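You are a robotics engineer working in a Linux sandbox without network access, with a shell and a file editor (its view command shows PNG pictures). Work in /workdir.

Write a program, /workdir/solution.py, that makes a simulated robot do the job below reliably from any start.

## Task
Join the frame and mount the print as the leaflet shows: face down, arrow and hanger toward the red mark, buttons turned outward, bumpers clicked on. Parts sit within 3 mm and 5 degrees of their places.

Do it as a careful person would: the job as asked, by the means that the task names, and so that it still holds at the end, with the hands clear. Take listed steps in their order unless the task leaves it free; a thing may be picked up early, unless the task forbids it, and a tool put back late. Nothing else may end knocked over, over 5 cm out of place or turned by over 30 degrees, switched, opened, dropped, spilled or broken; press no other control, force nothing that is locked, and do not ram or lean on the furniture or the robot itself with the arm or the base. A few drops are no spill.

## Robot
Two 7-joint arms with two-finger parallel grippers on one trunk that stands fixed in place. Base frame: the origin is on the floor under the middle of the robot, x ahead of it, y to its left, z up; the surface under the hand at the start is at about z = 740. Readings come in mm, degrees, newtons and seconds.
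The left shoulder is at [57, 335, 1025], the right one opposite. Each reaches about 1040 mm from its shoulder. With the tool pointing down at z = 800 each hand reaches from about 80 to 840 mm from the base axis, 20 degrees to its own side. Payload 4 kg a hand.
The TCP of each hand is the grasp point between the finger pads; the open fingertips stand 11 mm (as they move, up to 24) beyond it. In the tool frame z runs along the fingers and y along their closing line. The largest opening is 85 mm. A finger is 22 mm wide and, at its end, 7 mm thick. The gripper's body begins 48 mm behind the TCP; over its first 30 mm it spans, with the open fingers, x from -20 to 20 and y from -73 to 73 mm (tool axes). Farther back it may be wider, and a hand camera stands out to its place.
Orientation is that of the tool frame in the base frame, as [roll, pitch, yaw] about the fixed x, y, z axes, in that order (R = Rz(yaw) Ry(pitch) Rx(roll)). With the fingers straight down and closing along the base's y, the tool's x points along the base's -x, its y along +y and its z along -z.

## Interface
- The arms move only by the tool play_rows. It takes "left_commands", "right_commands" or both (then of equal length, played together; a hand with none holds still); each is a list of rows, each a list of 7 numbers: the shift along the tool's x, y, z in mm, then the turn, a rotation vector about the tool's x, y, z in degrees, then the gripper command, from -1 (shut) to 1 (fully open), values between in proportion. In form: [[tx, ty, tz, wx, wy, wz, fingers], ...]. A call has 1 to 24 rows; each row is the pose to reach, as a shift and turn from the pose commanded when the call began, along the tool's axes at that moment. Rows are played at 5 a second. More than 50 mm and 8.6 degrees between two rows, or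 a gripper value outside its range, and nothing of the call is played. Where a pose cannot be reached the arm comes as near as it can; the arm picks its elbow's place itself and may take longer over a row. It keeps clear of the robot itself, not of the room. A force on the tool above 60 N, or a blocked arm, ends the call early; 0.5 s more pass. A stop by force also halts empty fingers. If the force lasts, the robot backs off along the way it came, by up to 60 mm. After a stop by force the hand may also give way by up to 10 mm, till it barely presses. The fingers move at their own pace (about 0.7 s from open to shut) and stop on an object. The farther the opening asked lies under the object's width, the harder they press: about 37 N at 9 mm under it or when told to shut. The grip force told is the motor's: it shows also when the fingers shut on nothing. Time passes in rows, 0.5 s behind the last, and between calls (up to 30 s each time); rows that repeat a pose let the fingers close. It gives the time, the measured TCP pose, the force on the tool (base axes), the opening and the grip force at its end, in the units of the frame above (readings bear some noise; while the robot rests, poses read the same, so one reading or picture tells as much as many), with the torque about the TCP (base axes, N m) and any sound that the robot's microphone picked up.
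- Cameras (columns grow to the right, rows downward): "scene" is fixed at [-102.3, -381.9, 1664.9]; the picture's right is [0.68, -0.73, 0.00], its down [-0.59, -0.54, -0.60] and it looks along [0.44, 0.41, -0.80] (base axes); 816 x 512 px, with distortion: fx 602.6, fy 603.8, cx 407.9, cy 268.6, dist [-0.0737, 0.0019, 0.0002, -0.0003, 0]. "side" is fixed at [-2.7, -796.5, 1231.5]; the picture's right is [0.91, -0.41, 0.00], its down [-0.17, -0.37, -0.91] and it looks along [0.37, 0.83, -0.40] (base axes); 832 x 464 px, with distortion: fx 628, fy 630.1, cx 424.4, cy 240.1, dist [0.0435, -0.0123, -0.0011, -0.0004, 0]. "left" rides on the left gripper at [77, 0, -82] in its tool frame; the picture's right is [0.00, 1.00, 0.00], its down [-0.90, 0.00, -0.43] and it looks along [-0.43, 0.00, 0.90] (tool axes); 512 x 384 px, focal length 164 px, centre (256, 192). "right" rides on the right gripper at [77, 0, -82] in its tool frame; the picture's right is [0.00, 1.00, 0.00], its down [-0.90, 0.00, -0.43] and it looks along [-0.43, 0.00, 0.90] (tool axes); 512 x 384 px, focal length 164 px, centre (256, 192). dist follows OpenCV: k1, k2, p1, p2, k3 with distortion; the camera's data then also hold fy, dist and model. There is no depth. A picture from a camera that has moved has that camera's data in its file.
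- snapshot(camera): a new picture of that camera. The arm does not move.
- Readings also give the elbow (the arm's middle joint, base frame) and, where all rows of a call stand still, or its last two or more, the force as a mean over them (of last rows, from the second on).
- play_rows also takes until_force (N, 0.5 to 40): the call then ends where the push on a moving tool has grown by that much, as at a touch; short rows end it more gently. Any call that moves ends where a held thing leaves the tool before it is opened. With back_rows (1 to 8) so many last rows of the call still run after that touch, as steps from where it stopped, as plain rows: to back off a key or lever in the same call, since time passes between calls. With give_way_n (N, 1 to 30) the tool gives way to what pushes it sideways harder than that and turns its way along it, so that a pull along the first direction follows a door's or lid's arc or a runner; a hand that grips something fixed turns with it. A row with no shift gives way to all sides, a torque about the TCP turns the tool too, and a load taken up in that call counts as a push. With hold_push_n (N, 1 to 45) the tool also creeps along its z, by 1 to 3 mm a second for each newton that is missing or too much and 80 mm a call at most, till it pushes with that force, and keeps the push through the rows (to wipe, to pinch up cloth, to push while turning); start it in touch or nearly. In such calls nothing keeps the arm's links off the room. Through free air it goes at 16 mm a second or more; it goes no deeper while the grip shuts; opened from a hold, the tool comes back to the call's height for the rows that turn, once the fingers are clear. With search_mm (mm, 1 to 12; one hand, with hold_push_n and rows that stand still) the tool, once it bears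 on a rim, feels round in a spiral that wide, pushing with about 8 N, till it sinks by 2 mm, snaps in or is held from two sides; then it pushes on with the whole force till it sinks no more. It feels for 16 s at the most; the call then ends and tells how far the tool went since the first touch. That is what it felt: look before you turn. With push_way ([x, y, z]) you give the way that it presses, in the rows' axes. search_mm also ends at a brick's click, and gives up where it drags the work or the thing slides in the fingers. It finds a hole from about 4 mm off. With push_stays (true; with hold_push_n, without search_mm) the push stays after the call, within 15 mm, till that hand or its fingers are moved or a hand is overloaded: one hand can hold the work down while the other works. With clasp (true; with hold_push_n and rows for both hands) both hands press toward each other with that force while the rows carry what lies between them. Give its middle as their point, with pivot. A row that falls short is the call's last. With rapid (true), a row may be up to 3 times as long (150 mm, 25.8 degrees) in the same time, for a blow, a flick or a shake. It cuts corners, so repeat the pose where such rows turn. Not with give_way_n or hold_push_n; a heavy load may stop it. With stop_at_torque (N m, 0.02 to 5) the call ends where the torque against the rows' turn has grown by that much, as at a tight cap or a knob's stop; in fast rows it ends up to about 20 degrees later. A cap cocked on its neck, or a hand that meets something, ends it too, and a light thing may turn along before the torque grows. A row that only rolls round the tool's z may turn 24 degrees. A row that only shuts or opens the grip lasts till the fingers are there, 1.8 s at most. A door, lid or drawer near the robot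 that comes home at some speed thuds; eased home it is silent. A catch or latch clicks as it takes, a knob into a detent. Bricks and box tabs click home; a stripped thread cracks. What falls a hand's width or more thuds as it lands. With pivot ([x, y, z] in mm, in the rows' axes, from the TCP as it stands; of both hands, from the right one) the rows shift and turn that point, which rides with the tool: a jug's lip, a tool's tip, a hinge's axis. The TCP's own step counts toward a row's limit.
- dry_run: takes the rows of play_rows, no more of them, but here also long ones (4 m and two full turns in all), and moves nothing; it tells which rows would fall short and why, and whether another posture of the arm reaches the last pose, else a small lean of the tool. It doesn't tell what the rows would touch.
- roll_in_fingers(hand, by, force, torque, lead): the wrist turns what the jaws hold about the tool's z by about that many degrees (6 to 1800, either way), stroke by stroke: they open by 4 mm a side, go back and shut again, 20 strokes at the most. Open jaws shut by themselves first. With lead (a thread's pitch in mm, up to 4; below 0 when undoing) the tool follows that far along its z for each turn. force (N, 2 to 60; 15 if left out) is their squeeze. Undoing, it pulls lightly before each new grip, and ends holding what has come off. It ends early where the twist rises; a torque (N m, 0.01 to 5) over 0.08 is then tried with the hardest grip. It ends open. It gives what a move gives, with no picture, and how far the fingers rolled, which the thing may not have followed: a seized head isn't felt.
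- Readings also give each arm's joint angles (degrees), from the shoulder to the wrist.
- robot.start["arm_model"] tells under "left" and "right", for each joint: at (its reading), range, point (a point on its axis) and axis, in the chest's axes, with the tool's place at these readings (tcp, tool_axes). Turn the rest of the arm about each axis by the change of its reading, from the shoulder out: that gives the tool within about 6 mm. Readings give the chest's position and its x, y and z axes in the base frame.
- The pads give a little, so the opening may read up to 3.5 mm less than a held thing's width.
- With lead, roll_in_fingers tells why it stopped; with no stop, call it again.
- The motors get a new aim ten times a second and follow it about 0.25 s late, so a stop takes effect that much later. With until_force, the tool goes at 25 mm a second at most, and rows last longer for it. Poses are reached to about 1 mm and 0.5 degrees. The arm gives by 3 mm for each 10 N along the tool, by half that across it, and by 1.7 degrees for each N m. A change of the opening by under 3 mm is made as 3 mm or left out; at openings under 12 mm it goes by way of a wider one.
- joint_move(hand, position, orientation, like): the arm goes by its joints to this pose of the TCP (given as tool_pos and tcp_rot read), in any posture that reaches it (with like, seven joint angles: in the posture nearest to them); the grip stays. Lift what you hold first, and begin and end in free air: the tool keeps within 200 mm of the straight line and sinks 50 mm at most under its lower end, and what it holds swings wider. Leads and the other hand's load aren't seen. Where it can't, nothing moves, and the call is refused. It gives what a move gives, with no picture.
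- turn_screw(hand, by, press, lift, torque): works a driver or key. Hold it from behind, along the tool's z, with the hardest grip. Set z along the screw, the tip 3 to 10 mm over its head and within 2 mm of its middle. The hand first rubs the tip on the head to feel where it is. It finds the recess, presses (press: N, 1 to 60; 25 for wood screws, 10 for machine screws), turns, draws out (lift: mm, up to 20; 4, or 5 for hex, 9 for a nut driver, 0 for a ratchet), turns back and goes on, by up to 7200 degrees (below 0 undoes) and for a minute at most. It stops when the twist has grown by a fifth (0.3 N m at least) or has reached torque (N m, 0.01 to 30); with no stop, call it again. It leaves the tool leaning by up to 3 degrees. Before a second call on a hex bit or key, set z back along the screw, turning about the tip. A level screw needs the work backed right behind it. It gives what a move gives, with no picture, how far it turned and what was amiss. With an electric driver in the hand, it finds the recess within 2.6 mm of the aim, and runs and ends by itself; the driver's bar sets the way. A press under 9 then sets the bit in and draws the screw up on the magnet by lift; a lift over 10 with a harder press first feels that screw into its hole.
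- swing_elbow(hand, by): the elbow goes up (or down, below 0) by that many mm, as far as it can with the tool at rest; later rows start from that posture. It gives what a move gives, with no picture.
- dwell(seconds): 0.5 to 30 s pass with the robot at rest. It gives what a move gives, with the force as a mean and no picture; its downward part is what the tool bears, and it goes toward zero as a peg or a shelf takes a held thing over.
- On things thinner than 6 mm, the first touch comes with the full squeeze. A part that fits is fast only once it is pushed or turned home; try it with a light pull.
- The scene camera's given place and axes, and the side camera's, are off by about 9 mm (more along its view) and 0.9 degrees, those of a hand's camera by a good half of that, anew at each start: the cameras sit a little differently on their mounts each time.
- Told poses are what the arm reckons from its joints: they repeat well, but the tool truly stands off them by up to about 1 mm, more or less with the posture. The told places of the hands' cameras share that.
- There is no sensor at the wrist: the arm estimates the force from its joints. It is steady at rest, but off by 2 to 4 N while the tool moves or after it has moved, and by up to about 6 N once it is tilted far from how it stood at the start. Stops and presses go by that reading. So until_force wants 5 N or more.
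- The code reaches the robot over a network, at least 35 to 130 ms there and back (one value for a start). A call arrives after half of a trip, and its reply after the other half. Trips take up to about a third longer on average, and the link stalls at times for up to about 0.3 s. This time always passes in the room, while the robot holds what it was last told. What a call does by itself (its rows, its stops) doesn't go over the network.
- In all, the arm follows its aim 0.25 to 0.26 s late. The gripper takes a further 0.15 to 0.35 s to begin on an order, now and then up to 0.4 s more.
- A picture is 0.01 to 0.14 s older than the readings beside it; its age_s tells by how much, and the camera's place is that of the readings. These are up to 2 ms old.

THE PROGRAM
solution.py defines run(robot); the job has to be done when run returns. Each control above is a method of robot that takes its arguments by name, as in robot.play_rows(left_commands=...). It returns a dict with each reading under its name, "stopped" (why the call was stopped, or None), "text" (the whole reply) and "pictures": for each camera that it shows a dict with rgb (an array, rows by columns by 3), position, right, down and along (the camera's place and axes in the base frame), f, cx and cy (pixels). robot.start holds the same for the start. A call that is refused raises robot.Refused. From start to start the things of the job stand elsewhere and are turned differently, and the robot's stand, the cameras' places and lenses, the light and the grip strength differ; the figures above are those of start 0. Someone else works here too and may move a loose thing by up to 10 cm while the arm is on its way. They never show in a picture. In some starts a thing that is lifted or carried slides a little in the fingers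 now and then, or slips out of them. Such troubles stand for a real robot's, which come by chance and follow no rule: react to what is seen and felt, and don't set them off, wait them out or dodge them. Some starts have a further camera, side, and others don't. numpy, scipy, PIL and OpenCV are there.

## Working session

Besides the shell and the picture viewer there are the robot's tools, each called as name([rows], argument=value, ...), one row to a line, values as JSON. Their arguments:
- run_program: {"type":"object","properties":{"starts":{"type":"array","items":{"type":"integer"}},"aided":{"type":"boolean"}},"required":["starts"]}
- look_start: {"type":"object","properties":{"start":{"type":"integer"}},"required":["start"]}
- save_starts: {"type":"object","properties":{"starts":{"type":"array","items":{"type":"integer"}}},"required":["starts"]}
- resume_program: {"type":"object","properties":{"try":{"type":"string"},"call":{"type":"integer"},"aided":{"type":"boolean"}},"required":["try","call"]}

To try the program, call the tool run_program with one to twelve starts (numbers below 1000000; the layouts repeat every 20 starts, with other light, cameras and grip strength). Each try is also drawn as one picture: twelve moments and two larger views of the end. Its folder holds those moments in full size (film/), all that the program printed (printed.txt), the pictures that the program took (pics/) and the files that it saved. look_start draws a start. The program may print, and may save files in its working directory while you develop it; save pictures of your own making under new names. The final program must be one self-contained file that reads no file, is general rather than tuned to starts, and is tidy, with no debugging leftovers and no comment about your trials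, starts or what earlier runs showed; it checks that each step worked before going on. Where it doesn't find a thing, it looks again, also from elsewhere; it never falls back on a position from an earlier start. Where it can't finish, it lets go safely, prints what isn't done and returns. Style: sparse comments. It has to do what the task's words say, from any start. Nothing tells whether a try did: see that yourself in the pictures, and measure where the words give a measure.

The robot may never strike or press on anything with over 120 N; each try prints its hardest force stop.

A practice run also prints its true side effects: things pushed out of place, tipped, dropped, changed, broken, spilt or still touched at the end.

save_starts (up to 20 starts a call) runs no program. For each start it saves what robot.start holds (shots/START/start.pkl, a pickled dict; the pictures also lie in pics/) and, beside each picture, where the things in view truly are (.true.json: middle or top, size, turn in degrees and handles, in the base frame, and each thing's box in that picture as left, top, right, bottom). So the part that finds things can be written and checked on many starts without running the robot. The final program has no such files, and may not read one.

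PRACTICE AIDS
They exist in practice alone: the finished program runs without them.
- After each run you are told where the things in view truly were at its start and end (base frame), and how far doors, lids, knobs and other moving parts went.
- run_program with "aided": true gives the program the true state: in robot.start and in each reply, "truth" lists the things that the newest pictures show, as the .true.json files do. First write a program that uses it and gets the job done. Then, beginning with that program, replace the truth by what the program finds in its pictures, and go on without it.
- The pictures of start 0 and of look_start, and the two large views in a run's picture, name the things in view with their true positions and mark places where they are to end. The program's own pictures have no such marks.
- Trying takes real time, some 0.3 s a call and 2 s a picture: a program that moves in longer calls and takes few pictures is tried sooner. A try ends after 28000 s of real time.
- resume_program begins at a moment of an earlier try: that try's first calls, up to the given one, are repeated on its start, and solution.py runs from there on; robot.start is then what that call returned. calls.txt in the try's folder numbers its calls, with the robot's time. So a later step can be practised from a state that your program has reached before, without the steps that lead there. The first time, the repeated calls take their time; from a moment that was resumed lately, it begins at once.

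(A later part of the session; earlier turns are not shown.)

run_program(starts=[35,41,50,55,42,44,47,48,52,53,54,56])

```text
start 35: the program ran to its end; ended at 894 s after 634 calls; force stops 0; side effects: none; picture: runs/047_start35/film.png
truly, at the start (base frame, mm): long moulding middle [569.0, -258.0, 760.0], turned 77.0 degrees; long moulding middle [355.0, -200.0, 761.0], turned -90.0 degrees; short moulding middle [408.0, -148.0, 761.0], turned 91.0 degrees; short moulding middle [269.0, -289.0, 761.0], turned 65.0 degrees; butterfly key middle [331.0, 259.0, 758.0], turned 0.0 degrees; butterfly key middle [279.0, 186.0, 758.0], turned -25.0 degrees; butterfly key middle [268.0, 16.0, 758.0], turned 50.0 degrees; butterfly key middle [550.0, 13.0, 758.0], turned 10.0 degrees; acrylic sheet middle [252.0, 395.0, 817.0], turned -90.0 degrees; large window mount middle [338.0, 395.0, 817.0], turned -90.0 degrees; river print middle [423.0, 395.0, 817.0], turned 90.0 degrees; buttoned back middle [508.0, 395.0, 817.0], turned -90.0 degrees; wall bumper middle [260.0, 155.0, 757.0], turned 27.0 degrees; wall bumper middle [264.0, 91.0, 757.0], turned 163.0 degrees; upper right frame button middle [504.0, 353.0, 871.0], turned to -0.0 degrees (shut 90.0, open 0.0); right frame button middle [505.0, 316.0, 815.0], turned to -0.0 degrees (shut 90.0, open 0.0)
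truly, at the end (base frame, mm): long moulding middle [341.0, 100.0, 771.0], turned -90.0 degrees; long moulding middle [495.0, 100.0, 771.0], turned 90.0 degrees; short moulding middle [418.0, 202.0, 771.0], turned -180.0 degrees; short moulding middle [418.0, -2.0, 771.0], turned 0.0 degrees; butterfly key middle [499.0, -6.0, 775.0], turned 46.0 degrees; butterfly key middle [337.0, 206.0, 775.0], turned 45.0 degrees; butterfly key middle [499.0, 206.0, 775.0], turned 134.0 degrees; butterfly key middle [337.0, -6.0, 775.0], turned 134.0 degrees; acrylic sheet middle [418.0, 101.0, 768.0], turned -90.0 degrees; large window mount middle [418.0, 101.0, 770.0], turned -90.0 degrees; river print middle [378.0, 392.0, 771.0], turned 91.0 degrees; buttoned back middle [507.0, 395.0, 817.0], turned -90.0 degrees; wall bumper middle [260.0, 155.0, 757.0], turned 27.0 degrees; wall bumper middle [264.0, 91.0, 757.0], turned 163.0 degrees; upper left frame button middle [503.0, 433.0, 871.0], turned to -0.0 degrees (shut 90.0, open 0.0); upper right frame button middle [503.0, 353.0, 871.0], turned to -0.0 degrees (shut 90.0, open 0.0)
truly, parts that move: upper right frame button turns from 90 (shut) to 0 (open) degrees: -0 at the start, -0 to -0 on the way, -0 at the end; right frame button turns from 90 (shut) to 0 (open) degrees: -0 at the start, -0 to -0 on the way, 0 at the end; upper left frame button turns from 90 (shut) to 0 (open) degrees: -0 at the start, -0 to -0 on the way, -0 at the end
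Stopped, as the left hand was stopped: stopped in row 4 (left hand): the held thing left the tool; the commanded pose is now the measured one. Not done: laying in the print, laying in the back, turning the buttons, clicking on the bumpers.

start 41: the program ran to its end; ended at 1131 s after 835 calls; force stops 0; side effects: none; picture: runs/047_start41/film.png
truly, at the start (base frame, mm): long moulding middle [597.0, -293.0, 761.0], turned -65.0 degrees; long moulding middle [394.0, -272.0, 761.0], turned 92.0 degrees; short moulding middle [485.0, -250.0, 761.0], turned -90.0 degrees; short moulding middle [314.0, -296.0, 761.0], turned -107.0 degrees; butterfly key middle [314.0, 74.0, 758.0], turned 99.0 degrees; butterfly key middle [337.0, 119.0, 758.0], turned 178.0 degrees; butterfly key middle [354.0, -105.0, 758.0], turned 15.0 degrees; butterfly key middle [302.0, -46.0, 758.0], turned 15.0 degrees; acrylic sheet middle [302.0, 345.0, 817.0], turned -90.0 degrees; large window mount middle [388.0, 345.0, 817.0], turned -90.0 degrees; river print middle [473.0, 345.0, 817.0], turned 90.0 degrees; buttoned back middle [557.0, 345.0, 817.0], turned -90.0 degrees; wall bumper middle [333.0, 18.0, 757.0], turned 72.0 degrees; wall bumper middle [431.0, -107.0, 757.0], turned 49.0 degrees; upper right frame button middle [554.0, 303.0, 871.0], turned to -0.0 degrees (shut 90.0, open 0.0); right frame button middle [555.0, 266.0, 815.0], turned to 0.0 degrees (shut 90.0, open 0.0)
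truly, at the end (base frame, mm): long moulding middle [390.0, 51.0, 771.0], turned -90.0 degrees; long moulding middle [545.0, 51.0, 771.0], turned 90.0 degrees; short moulding middle [468.0, 153.0, 771.0], turned -180.0 degrees; short moulding middle [468.0, -51.0, 771.0], turned 0.0 degrees; butterfly key middle [387.0, 157.0, 775.0], turned 42.0 degrees; butterfly key middle [387.0, -55.0, 775.0], turned -43.0 degrees; butterfly key middle [549.0, 157.0, 775.0], turned -45.0 degrees; acrylic sheet middle [469.0, 52.0, 768.0], turned -90.0 degrees; large window mount middle [467.0, 52.0, 770.0], turned -90.0 degrees; river print middle [467.0, 52.0, 771.0], turned -90.0 degrees; buttoned back middle [468.0, 51.0, 776.0], turned -90.0 degrees; wall bumper middle [431.0, -17.0, 780.0], turned 46.0 degrees; wall bumper middle [430.0, 119.0, 780.0], turned 60.0 degrees; baby t-shirt middle [735.0, 421.0, 775.0], its own corners (two of the hem, then the upper outer ends) [[767.0, 443.0, 745.0], [785.0, 374.0, 745.0], [774.0, 359.0, 745.0], [671.0, 469.0, 745.0]], the middle of its top edge [732.0, 377.0, 782.0], 22% lying open; card tray middle [735.0, 420.0, 767.0], turned 90.0 degrees; lower left frame button middle [412.0, 91.0, 779.0], turned to 90.0 degrees (shut 90.0, open 0.0)
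truly, parts that move: upper right frame button turns from 90 (shut) to 0 (open) degrees: -0 at the start, -0 to 90 on the way, 90 at the end; right frame button turns from 90 (shut) to 0 (open) degrees: 0 at the start, 0 to 90 on the way, 90 at the end; upper left frame button turns from 90 (shut) to 0 (open) degrees: -0 at the start, -0 to 90 on the way, 90 at the end; left frame button turns from 90 (shut) to 0 (open) degrees: 0 at the start, 0 to 90 on the way, 90 at the end; lower right frame button turns from 90 (shut) to 0 (open) degrees: 0 at the start, 0 to 90 on the way, 90 at the end; lower left frame button turns from 90 (shut) to 0 (open) degrees: 0 at the start, 0 to 90 on the way, 90 at the end

start 50: the program ran to its end; ended at 1218 s after 837 calls; force stops 0; side effects: none; picture: runs/047_start50/film.png
truly, at the start (base frame, mm): long moulding middle [594.0, -180.0, 761.0], turned 86.0 degrees; long moulding middle [405.0, -150.0, 761.0], turned -90.0 degrees; short moulding middle [485.0, -150.0, 761.0], turned -90.0 degrees; short moulding middle [331.0, -211.0, 761.0], turned 106.0 degrees; butterfly key middle [306.0, 308.0, 758.0], turned 91.0 degrees; butterfly key middle [318.0, 215.0, 758.0], turned -155.0 degrees; butterfly key middle [420.0, -5.0, 758.0], turned 4.0 degrees; butterfly key middle [318.0, 50.0, 758.0], turned 35.0 degrees; acrylic sheet middle [302.0, 445.0, 817.0], turned -90.0 degrees; large window mount middle [388.0, 445.0, 817.0], turned -90.0 degrees; river print middle [473.0, 445.0, 817.0], turned 90.0 degrees; buttoned back middle [557.0, 445.0, 817.0], turned -90.0 degrees; wall bumper middle [431.0, 304.0, 757.0], turned 112.0 degrees; wall bumper middle [332.0, 102.0, 757.0], turned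 -13.0 degrees; upper right frame button middle [554.0, 403.0, 871.0], turned to -0.0 degrees (shut 90.0, open 0.0); upper left frame button middle [554.0, 483.0, 871.0], turned to -0.0 degrees (shut 90.0, open 0.0)
truly, at the end (base frame, mm): long moulding middle [545.0, 149.0, 771.0], turned 90.0 degrees; long moulding middle [391.0, 149.0, 771.0], turned -90.0 degrees; short moulding middle [468.0, 47.0, 771.0], turned 0.0 degrees; short moulding middle [468.0, 252.0, 771.0], turned -180.0 degrees; butterfly key middle [387.0, 44.0, 775.0], turned 136.0 degrees; butterfly key middle [549.0, 43.0, 775.0], turned -135.0 degrees; butterfly key middle [387.0, 256.0, 775.0], turned 45.0 degrees; butterfly key middle [550.0, 255.0, 775.0], turned -45.0 degrees; acrylic sheet middle [467.0, 151.0, 768.0], turned -90.0 degrees; large window mount middle [467.0, 151.0, 770.0], turned -90.0 degrees; river print middle [467.0, 151.0, 771.0], turned -90.0 degrees; buttoned back middle [468.0, 148.0, 776.0], turned -90.0 degrees; wall bumper middle [431.0, 304.0, 757.0], turned 112.0 degrees; wall bumper middle [452.0, 124.0, 780.0], turned -29.0 degrees; left frame button middle [468.0, 229.0, 779.0], turned to 90.0 degrees (shut 90.0, open 0.0); lower left frame button middle [412.0, 188.0, 779.0], turned to 90.0 degrees (shut 90.0, open 0.0)
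truly, parts that move: upper right frame button turns from 90 (shut) to 0 (open) degrees: -0 at the start, -0 to 90 on the way, 90 at the end; upper left frame button turns from 90 (shut) to 0 (open) degrees: -0 at the start, -0 to 90 on the way, 90 at the end; right frame button turns from 90 (shut) to 0 (open) degrees: 0 at the start, 0 to 90 on the way, 90 at the end; lower right frame button turns from 90 (shut) to 0 (open) degrees: 0 at the start, 0 to 90 on the way, 90 at the end; lower left frame button turns from 90 (shut) to 0 (open) degrees: 0 at the start, 0 to 90 on the way, 90 at the end; left frame button turns from 90 (shut) to 0 (open) degrees: 0 at the start, 0 to 90 on the way, 90 at the end
Stopped, as the jig was not found again. Not done: clicking on the bumpers.

start 55: the program ran to its end; ended at 871 s after 624 calls; force stops 0; side effects: none; picture: runs/047_start55/film.png
truly, at the start (base frame, mm): long moulding middle [569.0, -258.0, 760.0], turned 77.0 degrees; long moulding middle [355.0, -200.0, 761.0], turned -90.0 degrees; short moulding middle [408.0, -148.0, 761.0], turned 91.0 degrees; short moulding middle [269.0, -289.0, 761.0], turned 65.0 degrees; butterfly key middle [331.0, 259.0, 758.0], turned 0.0 degrees; butterfly key middle [279.0, 186.0, 758.0], turned -25.0 degrees; butterfly key middle [268.0, 16.0, 758.0], turned 50.0 degrees; butterfly key middle [550.0, 13.0, 758.0], turned 10.0 degrees; acrylic sheet middle [252.0, 395.0, 817.0], turned -90.0 degrees; large window mount middle [338.0, 395.0, 817.0], turned -90.0 degrees; river print middle [423.0, 395.0, 817.0], turned 90.0 degrees; buttoned back middle [507.0, 395.0, 817.0], turned -90.0 degrees; wall bumper middle [260.0, 155.0, 757.0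], turned 27.0 degrees; wall bumper middle [264.0, 91.0, 757.0], turned 163.0 degrees; upper right frame button middle [504.0, 353.0, 871.0], turned to -0.0 degrees (shut 90.0, open 0.0); right frame button middle [505.0, 316.0, 815.0], turned to -0.0 degrees (shut 90.0, open 0.0)
truly, at the end (base frame, mm): long moulding middle [340.0, 99.0, 771.0], turned -90.0 degrees; long moulding middle [495.0, 100.0, 771.0], turned 90.0 degrees; short moulding middle [418.0, 202.0, 771.0], turned -180.0 degrees; short moulding middle [418.0, -2.0, 771.0], turned 0.0 degrees; butterfly key middle [499.0, -6.0, 775.0], turned 45.0 degrees; butterfly key middle [337.0, 206.0, 775.0], turned 46.0 degrees; butterfly key middle [499.0, 206.0, 775.0], turned 135.0 degrees; butterfly key middle [337.0, -6.0, 775.0], turned 139.0 degrees; acrylic sheet middle [417.0, 101.0, 768.0], turned -90.0 degrees; large window mount middle [417.0, 101.0, 770.0], turned -90.0 degrees; river print middle [421.0, 395.0, 827.0], turned 90.0 degrees; buttoned back middle [507.0, 395.0, 817.0], turned -90.0 degrees; wall bumper middle [260.0, 155.0, 757.0], turned 27.0 degrees; wall bumper middle [264.0, 91.0, 757.0], turned 163.0 degrees; upper left frame button middle [503.0, 433.0, 871.0], turned to -0.0 degrees (shut 90.0, open 0.0); upper right frame button middle [503.0, 353.0, 871.0], turned to -0.0 degrees (shut 90.0, open 0.0)
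truly, parts that move: upper right frame button turns from 90 (shut) to 0 (open) degrees: -0 at the start, -0 to -0 on the way, -0 at the end; right frame button turns from 90 (shut) to 0 (open) degrees: -0 at the start, -0 to -0 on the way, 0 at the end; upper left frame button turns from 90 (shut) to 0 (open) degrees: -0 at the start, -0 to -0 on the way, -0 at the end
Stopped, as the left hand was stopped: stopped in row 4 (left hand): the held thing left the tool; the commanded pose is now the measured one. Not done: laying in the print, laying in the back, turning the buttons, clicking on the bumpers.

start 42: the program ran to its end; ended at 1132 s after 789 calls; force stops 0; side effects: none; picture: runs/047_start42/film.png
truly, at the start (base frame, mm): long moulding middle [511.0, -306.0, 761.0], turned 105.0 degrees; long moulding middle [355.0, -250.0, 761.0], turned -90.0 degrees; short moulding middle [435.0, -250.0, 761.0], turned -90.0 degrees; short moulding middle [266.0, -183.0, 761.0], turned -92.0 degrees; butterfly key middle [252.0, 180.0, 758.0], turned -90.0 degrees; butterfly key middle [280.0, 16.0, 758.0], turned -66.0 degrees; butterfly key middle [284.0, 108.0, 758.0], turned 30.0 degrees; butterfly key middle [286.0, -33.0, 758.0], turned -19.0 degrees; acrylic sheet middle [252.0, 345.0, 817.0], turned -90.0 degrees; large window mount middle [338.0, 345.0, 817.0], turned -90.0 degrees; river print middle [423.0, 345.0, 817.0], turned 90.0 degrees; buttoned back middle [507.0, 345.0, 817.0], turned -90.0 degrees; wall bumper middle [252.0, 75.0, 757.0], turned -90.0 degrees; wall bumper middle [252.0, 25.0, 757.0], turned -90.0 degrees; upper right frame button middle [504.0, 303.0, 871.0], turned to -0.0 degrees (shut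 90.0, open 0.0); right frame button middle [505.0, 266.0, 815.0], turned to -0.0 degrees (shut 90.0, open 0.0)
truly, at the end (base frame, mm): long moulding middle [495.0, 50.0, 771.0], turned 90.0 degrees; long moulding middle [340.0, 50.0, 771.0], turned -90.0 degrees; short moulding middle [418.0, 152.0, 771.0], turned -180.0 degrees; short moulding middle [418.0, -53.0, 771.0], turned 0.0 degrees; butterfly key middle [499.0, -56.0, 775.0], turned -135.0 degrees; butterfly key middle [499.0, 156.0, 775.0], turned -46.0 degrees; butterfly key middle [337.0, -56.0, 775.0], turned -44.0 degrees; butterfly key middle [337.0, 156.0, 775.0], turned 45.0 degrees; acrylic sheet middle [418.0, 51.0, 768.0], turned -90.0 degrees; large window mount middle [417.0, 51.0, 770.0], turned -90.0 degrees; river print middle [417.0, 51.0, 771.0], turned -90.0 degrees; buttoned back middle [417.0, 49.0, 776.0], turned -90.0 degrees; wall bumper middle [378.0, 116.0, 780.0], turned -136.0 degrees; wall bumper middle [379.0, -20.0, 780.0], turned -132.0 degrees; baby t-shirt middle [685.0, 421.0, 775.0], its own corners (two of the hem, then the upper outer ends) [[717.0, 443.0, 745.0], [735.0, 374.0, 745.0], [724.0, 359.0, 745.0], [621.0, 469.0, 745.0]], the middle of its top edge [682.0, 377.0, 782.0], 22% lying open; card tray middle [685.0, 420.0, 767.0], turned 90.0 degrees
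truly, parts that move: upper right frame button turns from 90 (shut) to 0 (open) degrees: -0 at the start, -0 to 90 on the way, 90 at the end; right frame button turns from 90 (shut) to 0 (open) degrees: -0 at the start, -0 to 90 on the way, 90 at the end; upper left frame button turns from 90 (shut) to 0 (open) degrees: -0 at the start, -0 to 90 on the way, 90 at the end; lower right frame button turns from 90 (shut) to 0 (open) degrees: 0 at the start, 0 to 90 on the way, 90 at the end; lower left frame button turns from 90 (shut) to 0 (open) degrees: 0 at the start, 0 to 90 on the way, 90 at the end; left frame button turns from 90 (shut) to 0 (open) degrees: 0 at the start, 0 to 90 on the way, 90 at the end

start 44: the program ran to its end; ended at 1134 s after 817 calls; force stops 0; side effects: none; picture: runs/047_start44/film.png
truly, at the start (base frame, mm): long moulding middle [515.0, -150.0, 761.0], turned -90.0 degrees; long moulding middle [354.0, -198.0, 761.0], turned -88.0 degrees; short moulding middle [435.0, -150.0, 761.0], turned -90.0 degrees; short moulding middle [281.0, -196.0, 761.0], turned 80.0 degrees; butterfly key middle [267.0, 301.0, 758.0], turned 160.0 degrees; butterfly key middle [286.0, 214.0, 758.0], turned 17.0 degrees; butterfly key middle [283.0, 163.0, 758.0], turned -140.0 degrees; butterfly key middle [284.0, 90.0, 758.0], turned 97.0 degrees; acrylic sheet middle [252.0, 445.0, 817.0], turned -90.0 degrees; large window mount middle [338.0, 445.0, 817.0], turned -90.0 degrees; river print middle [423.0, 445.0, 817.0], turned 90.0 degrees; buttoned back middle [507.0, 445.0, 817.0], turned -90.0 degrees; wall bumper middle [306.0, 310.0, 757.0], turned 31.0 degrees; wall bumper middle [252.0, 125.0, 757.0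], turned -90.0 degrees; upper right frame button middle [504.0, 403.0, 871.0], turned to -0.0 degrees (shut 90.0, open 0.0); upper left frame button middle [504.0, 483.0, 871.0], turned to -0.0 degrees (shut 90.0, open 0.0)
truly, at the end (base frame, mm): long moulding middle [341.0, 151.0, 771.0], turned -90.0 degrees; long moulding middle [495.0, 151.0, 771.0], turned 90.0 degrees; short moulding middle [418.0, 253.0, 771.0], turned -180.0 degrees; short moulding middle [418.0, 48.0, 771.0], turned 0.0 degrees; butterfly key middle [337.0, 45.0, 775.0], turned 136.0 degrees; butterfly key middle [499.0, 45.0, 775.0], turned 48.0 degrees; butterfly key middle [337.0, 257.0, 775.0], turned -136.0 degrees; butterfly key middle [499.0, 258.0, 775.0], turned 135.0 degrees; acrylic sheet middle [418.0, 151.0, 768.0], turned -90.0 degrees; large window mount middle [417.0, 151.0, 770.0], turned -90.0 degrees; river print middle [417.0, 151.0, 771.0], turned -90.0 degrees; buttoned back middle [418.0, 152.0, 776.0], turned -90.0 degrees; wall bumper middle [380.0, 220.0, 780.0], turned 33.0 degrees; wall bumper middle [381.0, 84.0, 780.0], turned -136.0 degrees; left frame button middle [418.0, 233.0, 779.0], turned to 90.0 degrees (shut 90.0, open 0.0); upper left frame button middle [474.0, 192.0, 779.0], turned to 90.0 degrees (shut 90.0, open 0.0)
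truly, parts that move: upper right frame button turns from 90 (shut) to 0 (open) degrees: -0 at the start, -0 to 90 on the way, 90 at the end; upper left frame button turns from 90 (shut) to 0 (open) degrees: -0 at the start, -0 to 90 on the way, 90 at the end; right frame button turns from 90 (shut) to 0 (open) degrees: 0 at the start, 0 to 90 on the way, 90 at the end; lower right frame button turns from 90 (shut) to 0 (open) degrees: 0 at the start, 0 to 90 on the way, 90 at the end; lower left frame button turns from 90 (shut) to 0 (open) degrees: 0 at the start, 0 to 90 on the way, 90 at the end; left frame button turns from 90 (shut) to 0 (open) degrees: 0 at the start, 0 to 90 on the way, 90 at the end

start 47: the program ran to its end; ended at 618 s after 467 calls; force stops 0; side effects: none; picture: runs/047_start47/film.png
truly, at the start (base frame, mm): long moulding middle [577.0, -335.0, 761.0], turned 78.0 degrees; long moulding middle [405.0, -300.0, 761.0], turned -90.0 degrees; short moulding middle [485.0, -300.0, 761.0], turned -90.0 degrees; short moulding middle [295.0, -332.0, 761.0], turned -122.0 degrees; butterfly key middle [301.0, 0.0, 758.0], turned -33.0 degrees; butterfly key middle [328.0, -100.0, 758.0], turned 79.0 degrees; butterfly key middle [338.0, 26.0, 758.0], turned -93.0 degrees; butterfly key middle [302.0, -130.0, 758.0], turned -90.0 degrees; acrylic sheet middle [302.0, 295.0, 817.0], turned -90.0 degrees; large window mount middle [388.0, 295.0, 817.0], turned -90.0 degrees; river print middle [473.0, 295.0, 817.0], turned 90.0 degrees; buttoned back middle [557.0, 295.0, 817.0], turned -90.0 degrees; wall bumper middle [318.0, 90.0, 757.0], turned -122.0 degrees; wall bumper middle [333.0, -40.0, 757.0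], turned 20.0 degrees; upper right frame button middle [554.0, 253.0, 871.0], turned to -0.0 degrees (shut 90.0, open 0.0); upper left frame button middle [554.0, 333.0, 871.0], turned to -0.0 degrees (shut 90.0, open 0.0)
truly, at the end (base frame, mm): long moulding middle [545.0, 0.0, 771.0], turned 90.0 degrees; long moulding middle [390.0, 0.0, 771.0], turned -90.0 degrees; short moulding middle [468.0, 102.0, 771.0], turned -180.0 degrees; short moulding middle [468.0, -102.0, 771.0], turned 0.0 degrees; butterfly key middle [549.0, 107.0, 775.0], turned -45.0 degrees; butterfly key middle [386.0, 105.0, 775.0], turned 45.0 degrees; butterfly key middle [549.0, -106.0, 775.0], turned -135.0 degrees; butterfly key middle [387.0, -106.0, 775.0], turned -45.0 degrees; acrylic sheet middle [302.0, 295.0, 817.0], turned -90.0 degrees; large window mount middle [389.0, 295.0, 817.0], turned -90.0 degrees; river print middle [473.0, 295.0, 817.0], turned 90.0 degrees; buttoned back middle [557.0, 295.0, 817.0], turned -90.0 degrees; wall bumper middle [318.0, 90.0, 757.0], turned -122.0 degrees; wall bumper middle [333.0, -40.0, 757.0], turned 20.0 degrees; upper left frame button middle [553.0, 333.0, 871.0], turned to -0.0 degrees (shut 90.0, open 0.0); left frame button middle [554.0, 374.0, 819.0], turned to 0.0 degrees (shut 90.0, open 0.0)
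truly, parts that move: upper right frame button turns from 90 (shut) to 0 (open) degrees: -0 at the start, -0 to -0 on the way, -0 at the end; upper left frame button turns from 90 (shut) to 0 (open) degrees: -0 at the start, -0 to -0 on the way, -0 at the end; left frame button turns from 90 (shut) to 0 (open) degrees: 0 at the start, 0 to 0 on the way, 0 at the end; right frame button turns from 90 (shut) to 0 (open) degrees: 0 at the start, 0 to 0 on the way, 0 at the end
Stopped, as the right hand was stopped: stopped in row 5 (right hand): the arm was blocked (upper arm on something outside); the commanded pose is now the measured one. Not done: laying in the acrylic, laying in the mount, laying in the print, laying in the back, turning the buttons, clicking on the bumpers.

start 48: the program ran to its end; ended at 1320 s after 974 calls; force stops 0; side effects: none; picture: runs/047_start48/film.png
truly, at the start (base frame, mm): long moulding middle [565.0, -150.0, 761.0], turned -90.0 degrees; long moulding middle [405.0, -150.0, 761.0], turned -90.0 degrees; short moulding middle [486.0, -156.0, 761.0], turned 77.0 degrees; short moulding middle [314.0, -216.0, 761.0], turned 105.0 degrees; butterfly key middle [323.0, 254.0, 758.0], turned 88.0 degrees; butterfly key middle [375.0, 308.0, 758.0], turned -27.0 degrees; butterfly key middle [335.0, 56.0, 758.0], turned -3.0 degrees; butterfly key middle [309.0, 210.0, 758.0], turned -162.0 degrees; acrylic sheet middle [302.0, 445.0, 817.0], turned -90.0 degrees; large window mount middle [388.0, 445.0, 817.0], turned -90.0 degrees; river print middle [473.0, 445.0, 817.0], turned 90.0 degrees; buttoned back middle [557.0, 445.0, 817.0], turned -90.0 degrees; wall bumper middle [343.0, -9.0,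 757.0], turned 177.0 degrees; wall bumper middle [328.0, 88.0, 757.0], turned -87.0 degrees; upper right frame button middle [554.0, 403.0, 871.0], turned to -0.0 degrees (shut 90.0, open 0.0); joining jig middle [467.0, 150.0, 761.0], turned -90.0 degrees
truly, at the end (base frame, mm): long moulding middle [545.0, 150.0, 771.0], turned 90.0 degrees; long moulding middle [391.0, 149.0, 771.0], turned -90.0 degrees; short moulding middle [468.0, 48.0, 771.0], turned 0.0 degrees; short moulding middle [468.0, 252.0, 771.0], turned -180.0 degrees; butterfly key middle [549.0, 44.0, 775.0], turned 46.0 degrees; butterfly key middle [387.0, 256.0, 775.0], turned 46.0 degrees; butterfly key middle [549.0, 256.0, 775.0], turned -45.0 degrees; butterfly key middle [387.0, 44.0, 775.0], turned 139.0 degrees; acrylic sheet middle [467.0, 151.0, 768.0], turned -90.0 degrees; large window mount middle [467.0, 151.0, 770.0], turned -90.0 degrees; river print middle [467.0, 150.0, 771.0], turned -90.0 degrees; buttoned back middle [469.0, 150.0, 776.0], turned -90.0 degrees; wall bumper middle [430.0, 218.0, 780.0], turned 131.0 degrees; wall bumper middle [431.0, 82.0, 780.0], turned -132.0 degrees; left frame button middle [468.0, 231.0, 779.0], turned to 90.0 degrees (shut 90.0, open 0.0); lower left frame button middle [413.0, 190.0, 779.0], turned to 90.0 degrees (shut 90.0, open 0.0)
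truly, parts that move: upper right frame button turns from 90 (shut) to 0 (open) degrees: -0 at the start, -0 to 90 on the way, 90 at the end; upper left frame button turns from 90 (shut) to 0 (open) degrees: -0 at the start, -0 to 90 on the way, 90 at the end; right frame button turns from 90 (shut) to 0 (open) degrees: 0 at the start, 0 to 90 on the way, 90 at the end; lower right frame button turns from 90 (shut) to 0 (open) degrees: 0 at the start, 0 to 90 on the way, 90 at the end; lower left frame button turns from 90 (shut) to 0 (open) degrees: 0 at the start, 0 to 90 on the way, 90 at the end; left frame button turns from 90 (shut) to 0 (open) degrees: 0 at the start, 0 to 90 on the way, 90 at the end

start 52: the program ran to its end; ended at 660 s after 485 calls; force stops 0; side effects: none; picture: runs/047_start52/film.png
truly, at the start (base frame, mm): long moulding middle [565.0, -200.0, 761.0], turned -90.0 degrees; long moulding middle [414.0, -183.0, 761.0], turned -84.0 degrees; short moulding middle [485.0, -200.0, 761.0], turned -90.0 degrees; short moulding middle [299.0, -192.0, 761.0], turned 115.0 degrees; butterfly key middle [306.0, 259.0, 758.0], turned 139.0 degrees; butterfly key middle [330.0, 131.0, 758.0], turned 63.0 degrees; butterfly key middle [302.0, 20.0, 758.0], turned -90.0 degrees; butterfly key middle [306.0, -55.0, 758.0], turned -102.0 degrees; acrylic sheet middle [302.0, 395.0, 817.0], turned -90.0 degrees; large window mount middle [388.0, 395.0, 817.0], turned -90.0 degrees; river print middle [473.0, 395.0, 817.0], turned 90.0 degrees; buttoned back middle [557.0, 395.0, 817.0], turned -90.0 degrees; wall bumper middle [397.0, 255.0, 757.0], turned -63.0 degrees; wall bumper middle [327.0, 100.0, 757.0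], turned -179.0 degrees; upper right frame button middle [554.0, 353.0, 871.0], turned to -0.0 degrees (shut 90.0, open 0.0); upper left frame button middle [554.0, 433.0, 871.0], turned to -0.0 degrees (shut 90.0, open 0.0)
truly, at the end (base frame, mm): long moulding middle [390.0, 101.0, 771.0], turned -90.0 degrees; long moulding middle [545.0, 101.0, 771.0], turned 90.0 degrees; short moulding middle [468.0, 203.0, 771.0], turned -180.0 degrees; short moulding middle [468.0, -1.0, 771.0], turned 0.0 degrees; butterfly key middle [387.0, -6.0, 775.0], turned 136.0 degrees; butterfly key middle [549.0, -5.0, 775.0], turned 45.0 degrees; butterfly key middle [549.0, 207.0, 775.0], turned -45.0 degrees; butterfly key middle [387.0, 207.0, 775.0], turned -135.0 degrees; acrylic sheet middle [467.0, 101.0, 768.0], turned -90.0 degrees; large window mount middle [389.0, 395.0, 817.0], turned -90.0 degrees; river print middle [473.0, 395.0, 817.0], turned 90.0 degrees; buttoned back middle [557.0, 395.0, 817.0], turned -90.0 degrees; wall bumper middle [397.0, 255.0, 757.0], turned -63.0 degrees; wall bumper middle [327.0, 100.0, 757.0], turned -179.0 degrees; upper left frame button middle [553.0, 433.0, 871.0], turned to -0.0 degrees (shut 90.0, open 0.0); upper right frame button middle [553.0, 353.0, 871.0], turned to -0.0 degrees (shut 90.0, open 0.0)
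truly, parts that move: upper right frame button turns from 90 (shut) to 0 (open) degrees: -0 at the start, -0 to -0 on the way, -0 at the end; upper left frame button turns from 90 (shut) to 0 (open) degrees: -0 at the start, -0 to -0 on the way, -0 at the end; right frame button turns from 90 (shut) to 0 (open) degrees: 0 at the start, 0 to 0 on the way, 0 at the end
Stopped, as the right hand was stopped: stopped in row 1 (right hand): the held thing left the tool; the commanded pose is now the measured one. Not done: laying in the acrylic, laying in the mount, laying in the print, laying in the back, turning the buttons, clicking on the bumpers.

start 53: the program ran to its end; ended at 1308 s after 944 calls; force stops 0; side effects: none; picture: runs/047_start53/film.png
truly, at the start (base frame, mm): long moulding middle [568.0, -217.0, 761.0], turned -93.0 degrees; long moulding middle [396.0, -224.0, 761.0], turned 89.0 degrees; short moulding middle [507.0, -240.0, 761.0], turned -90.0 degrees; short moulding middle [288.0, -239.0, 761.0], turned 121.0 degrees; butterfly key middle [332.0, 139.0, 758.0], turned -167.0 degrees; butterfly key middle [332.0, -73.0, 758.0], turned 155.0 degrees; butterfly key middle [431.0, 209.0, 758.0], turned -141.0 degrees; butterfly key middle [302.0, -80.0, 758.0], turned -90.0 degrees; acrylic sheet middle [302.0, 345.0, 817.0], turned -90.0 degrees; large window mount middle [388.0, 345.0, 817.0], turned -90.0 degrees; river print middle [473.0, 345.0, 817.0], turned 90.0 degrees; buttoned back middle [558.0, 345.0, 817.0], turned -90.0 degrees; wall bumper middle [509.0, 204.0, 757.0], turned 12.0 degrees; wall bumper middle [334.0, 1.0, 757.0], turned 88.0 degrees; upper right frame button middle [554.0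, 303.0, 871.0], turned to -0.0 degrees (shut 90.0, open 0.0); upper left frame button middle [554.0, 383.0, 871.0], turned to -0.0 degrees (shut 90.0, open 0.0)
truly, at the end (base frame, mm): long moulding middle [391.0, 50.0, 771.0], turned -90.0 degrees; long moulding middle [545.0, 50.0, 771.0], turned 90.0 degrees; short moulding middle [469.0, 152.0, 771.0], turned 180.0 degrees; short moulding middle [468.0, -52.0, 771.0], turned 0.0 degrees; butterfly key middle [549.0, -56.0, 775.0], turned -135.0 degrees; butterfly key middle [387.0, 156.0, 775.0], turned -138.0 degrees; butterfly key middle [387.0, -56.0, 775.0], turned -45.0 degrees; butterfly key middle [550.0, 156.0, 775.0], turned -45.0 degrees; acrylic sheet middle [468.0, 51.0, 768.0], turned -90.0 degrees; large window mount middle [468.0, 50.0, 770.0], turned -90.0 degrees; river print middle [469.0, 51.0, 771.0], turned -90.0 degrees; buttoned back middle [469.0, 51.0, 776.0], turned -90.0 degrees; wall bumper middle [431.0, 119.0, 780.0], turned -73.0 degrees; wall bumper middle [431.0, -17.0, 780.0], turned 65.0 degrees; left frame button middle [469.0, 132.0, 779.0], turned to 90.0 degrees (shut 90.0, open 0.0); baby t-shirt middle [735.0, 420.0, 775.0], its own corners (two of the hem, then the upper outer ends) [[767.0, 443.0, 745.0], [785.0, 373.0, 745.0], [774.0, 359.0, 745.0], [671.0, 469.0, 745.0]], the middle of its top edge [732.0, 377.0, 782.0], 22% lying open
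truly, parts that move: upper right frame button turns from 90 (shut) to 0 (open) degrees: -0 at the start, -0 to 90 on the way, 90 at the end; upper left frame button turns from 90 (shut) to 0 (open) degrees: -0 at the start, -0 to 90 on the way, 90 at the end; right frame button turns from 90 (shut) to 0 (open) degrees: 0 at the start, 0 to 90 on the way, 90 at the end; lower right frame button turns from 90 (shut) to 0 (open) degrees: 0 at the start, 0 to 90 on the way, 90 at the end; lower left frame button turns from 90 (shut) to 0 (open) degrees: 0 at the start, 0 to 90 on the way, 90 at the end; left frame button turns from 90 (shut) to 0 (open) degrees: 0 at the start, 0 to 90 on the way, 90 at the end

start 54: the program ran to its end; ended at 564 s after 410 calls; force stops 0; side effects: none; picture: runs/047_start54/film.png
truly, at the start (base frame, mm): long moulding middle [565.0, -300.0, 761.0], turned -90.0 degrees; long moulding middle [405.0, -300.0, 761.0], turned -90.0 degrees; short moulding middle [485.0, -300.0, 761.0], turned -90.0 degrees; short moulding middle [325.0, -300.0, 761.0], turned -90.0 degrees; butterfly key middle [336.0, 125.0, 758.0], turned -20.0 degrees; butterfly key middle [302.0, 80.0, 758.0], turned -90.0 degrees; butterfly key middle [331.0, -97.0, 758.0], turned 14.0 degrees; butterfly key middle [302.0, -130.0, 758.0], turned -90.0 degrees; acrylic sheet middle [302.0, 295.0, 817.0], turned -90.0 degrees; large window mount middle [388.0, 295.0, 817.0], turned -90.0 degrees; river print middle [473.0, 295.0, 817.0], turned 90.0 degrees; buttoned back middle [557.0, 295.0, 817.0], turned -90.0 degrees; wall bumper middle [311.0, 38.0, 757.0], turned 92.0 degrees; wall bumper middle [319.0, -8.0, 757.0],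 turned 92.0 degrees; upper right frame button middle [554.0, 253.0, 871.0], turned to -0.0 degrees (shut 90.0, open 0.0); right frame button middle [555.0, 216.0, 815.0], turned to 0.0 degrees (shut 90.0, open 0.0)
truly, at the end (base frame, mm): long moulding middle [391.0, 0.0, 771.0], turned -90.0 degrees; long moulding middle [545.0, 1.0, 771.0], turned 90.0 degrees; short moulding middle [468.0, 103.0, 771.0], turned -180.0 degrees; short moulding middle [468.0, -102.0, 771.0], turned 0.0 degrees; butterfly key middle [549.0, -105.0, 775.0], turned 45.0 degrees; butterfly key middle [549.0, 107.0, 775.0], turned -45.0 degrees; butterfly key middle [387.0, 106.0, 775.0], turned 44.0 degrees; butterfly key middle [387.0, -106.0, 775.0], turned -45.0 degrees; acrylic sheet middle [302.0, 295.0, 817.0], turned -90.0 degrees; large window mount middle [387.0, 295.0, 817.0], turned -90.0 degrees; river print middle [471.0, 295.0, 817.0], turned 90.0 degrees; buttoned back middle [557.0, 295.0, 817.0], turned -90.0 degrees; wall bumper middle [311.0, 38.0, 757.0], turned 92.0 degrees; wall bumper middle [319.0, -8.0, 757.0], turned 92.0 degrees; upper left frame button middle [553.0, 333.0, 871.0], turned to -0.0 degrees (shut 90.0, open 0.0); left frame button middle [554.0, 374.0, 819.0], turned to 0.0 degrees (shut 90.0, open 0.0)
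truly, parts that move: upper right frame button turns from 90 (shut) to 0 (open) degrees: -0 at the start, -0 to -0 on the way, -0 at the end; right frame button turns from 90 (shut) to 0 (open) degrees: 0 at the start, 0 to 0 on the way, 0 at the end; upper left frame button turns from 90 (shut) to 0 (open) degrees: -0 at the start, -0 to -0 on the way, -0 at the end; left frame button turns from 90 (shut) to 0 (open) degrees: 0 at the start, 0 to 0 on the way, 0 at the end
Stopped, as the right hand was stopped: stopped in row 2 (right hand): the arm was blocked (upper arm on something outside); the commanded pose is now the measured one. Not done: laying in the acrylic, laying in the mount, laying in the print, laying in the back, turning the buttons, clicking on the bumpers.

start 56: the program ran to its end; ended at 1028 s after 774 calls; force stops 0; side effects: none; picture: runs/047_start56/film.png
truly, at the start (base frame, mm): long moulding middle [565.0, -250.0, 761.0], turned -90.0 degrees; long moulding middle [408.0, -286.0, 761.0], turned 93.0 degrees; short moulding middle [485.0, -319.0, 761.0], turned 104.0 degrees; short moulding middle [287.0, -254.0, 761.0], turned 119.0 degrees; butterfly key middle [310.0, 163.0, 758.0], turned -91.0 degrees; butterfly key middle [310.0, 200.0, 758.0], turned 90.0 degrees; butterfly key middle [328.0, -25.0, 758.0], turned 65.0 degrees; butterfly key middle [302.0, -80.0, 758.0], turned -90.0 degrees; acrylic sheet middle [302.0, 345.0, 817.0], turned -90.0 degrees; large window mount middle [388.0, 345.0, 817.0], turned -90.0 degrees; river print middle [473.0, 345.0, 817.0], turned 90.0 degrees; buttoned back middle [557.0, 345.0, 817.0], turned -90.0 degrees; wall bumper middle [312.0, 73.0,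 757.0], turned -109.0 degrees; wall bumper middle [302.0, 25.0, 757.0], turned -90.0 degrees; upper right frame button middle [554.0, 303.0, 871.0], turned to -0.0 degrees (shut 90.0, open 0.0); right frame button middle [555.0, 266.0, 815.0], turned to -0.0 degrees (shut 90.0, open 0.0)
truly, at the end (base frame, mm): long moulding middle [391.0, 50.0, 771.0], turned -90.0 degrees; long moulding middle [545.0, 50.0, 771.0], turned 90.0 degrees; short moulding middle [468.0, 152.0, 771.0], turned -180.0 degrees; short moulding middle [468.0, -52.0, 771.0], turned 0.0 degrees; butterfly key middle [549.0, -56.0, 775.0], turned -134.0 degrees; butterfly key middle [386.0, 156.0, 775.0], turned 45.0 degrees; butterfly key middle [387.0, -56.0, 775.0], turned 136.0 degrees; butterfly key middle [549.0, 156.0, 775.0], turned -45.0 degrees; acrylic sheet middle [467.0, 51.0, 768.0], turned -90.0 degrees; large window mount middle [467.0, 51.0, 770.0], turned -90.0 degrees; river print middle [467.0, 51.0, 771.0], turned -90.0 degrees; buttoned back middle [469.0, 50.0, 776.0], turned -90.0 degrees; wall bumper middle [430.0, 118.0, 780.0], turned -151.0 degrees; wall bumper middle [431.0, -18.0, 780.0], turned -139.0 degrees; left frame button middle [468.0, 131.0, 779.0], turned to 90.0 degrees (shut 90.0, open 0.0); baby t-shirt middle [735.0, 421.0, 775.0], its own corners (two of the hem, then the upper outer ends) [[767.0, 443.0, 745.0], [785.0, 374.0, 745.0], [774.0, 359.0, 745.0], [671.0, 469.0, 745.0]], the middle of its top edge [732.0, 377.0, 782.0], 22% lying open
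truly, parts that move: upper right frame button turns from 90 (shut) to 0 (open) degrees: -0 at the start, -0 to 90 on the way, 90 at the end; right frame button turns from 90 (shut) to 0 (open) degrees: -0 at the start, -0 to 90 on the way, 90 at the end; upper left frame button turns from 90 (shut) to 0 (open) degrees: -0 at the start, -0 to 90 on the way, 90 at the end; lower right frame button turns from 90 (shut) to 0 (open) degrees: 0 at the start, 0 to 90 on the way, 90 at the end; lower left frame button turns from 90 (shut) to 0 (open) degrees: 0 at the start, 0 to 85.2 on the way, 85.2 at the end; left frame button turns from 90 (shut) to 0 (open) degrees: 0 at the start, 0 to 90 on the way, 90 at the end
```

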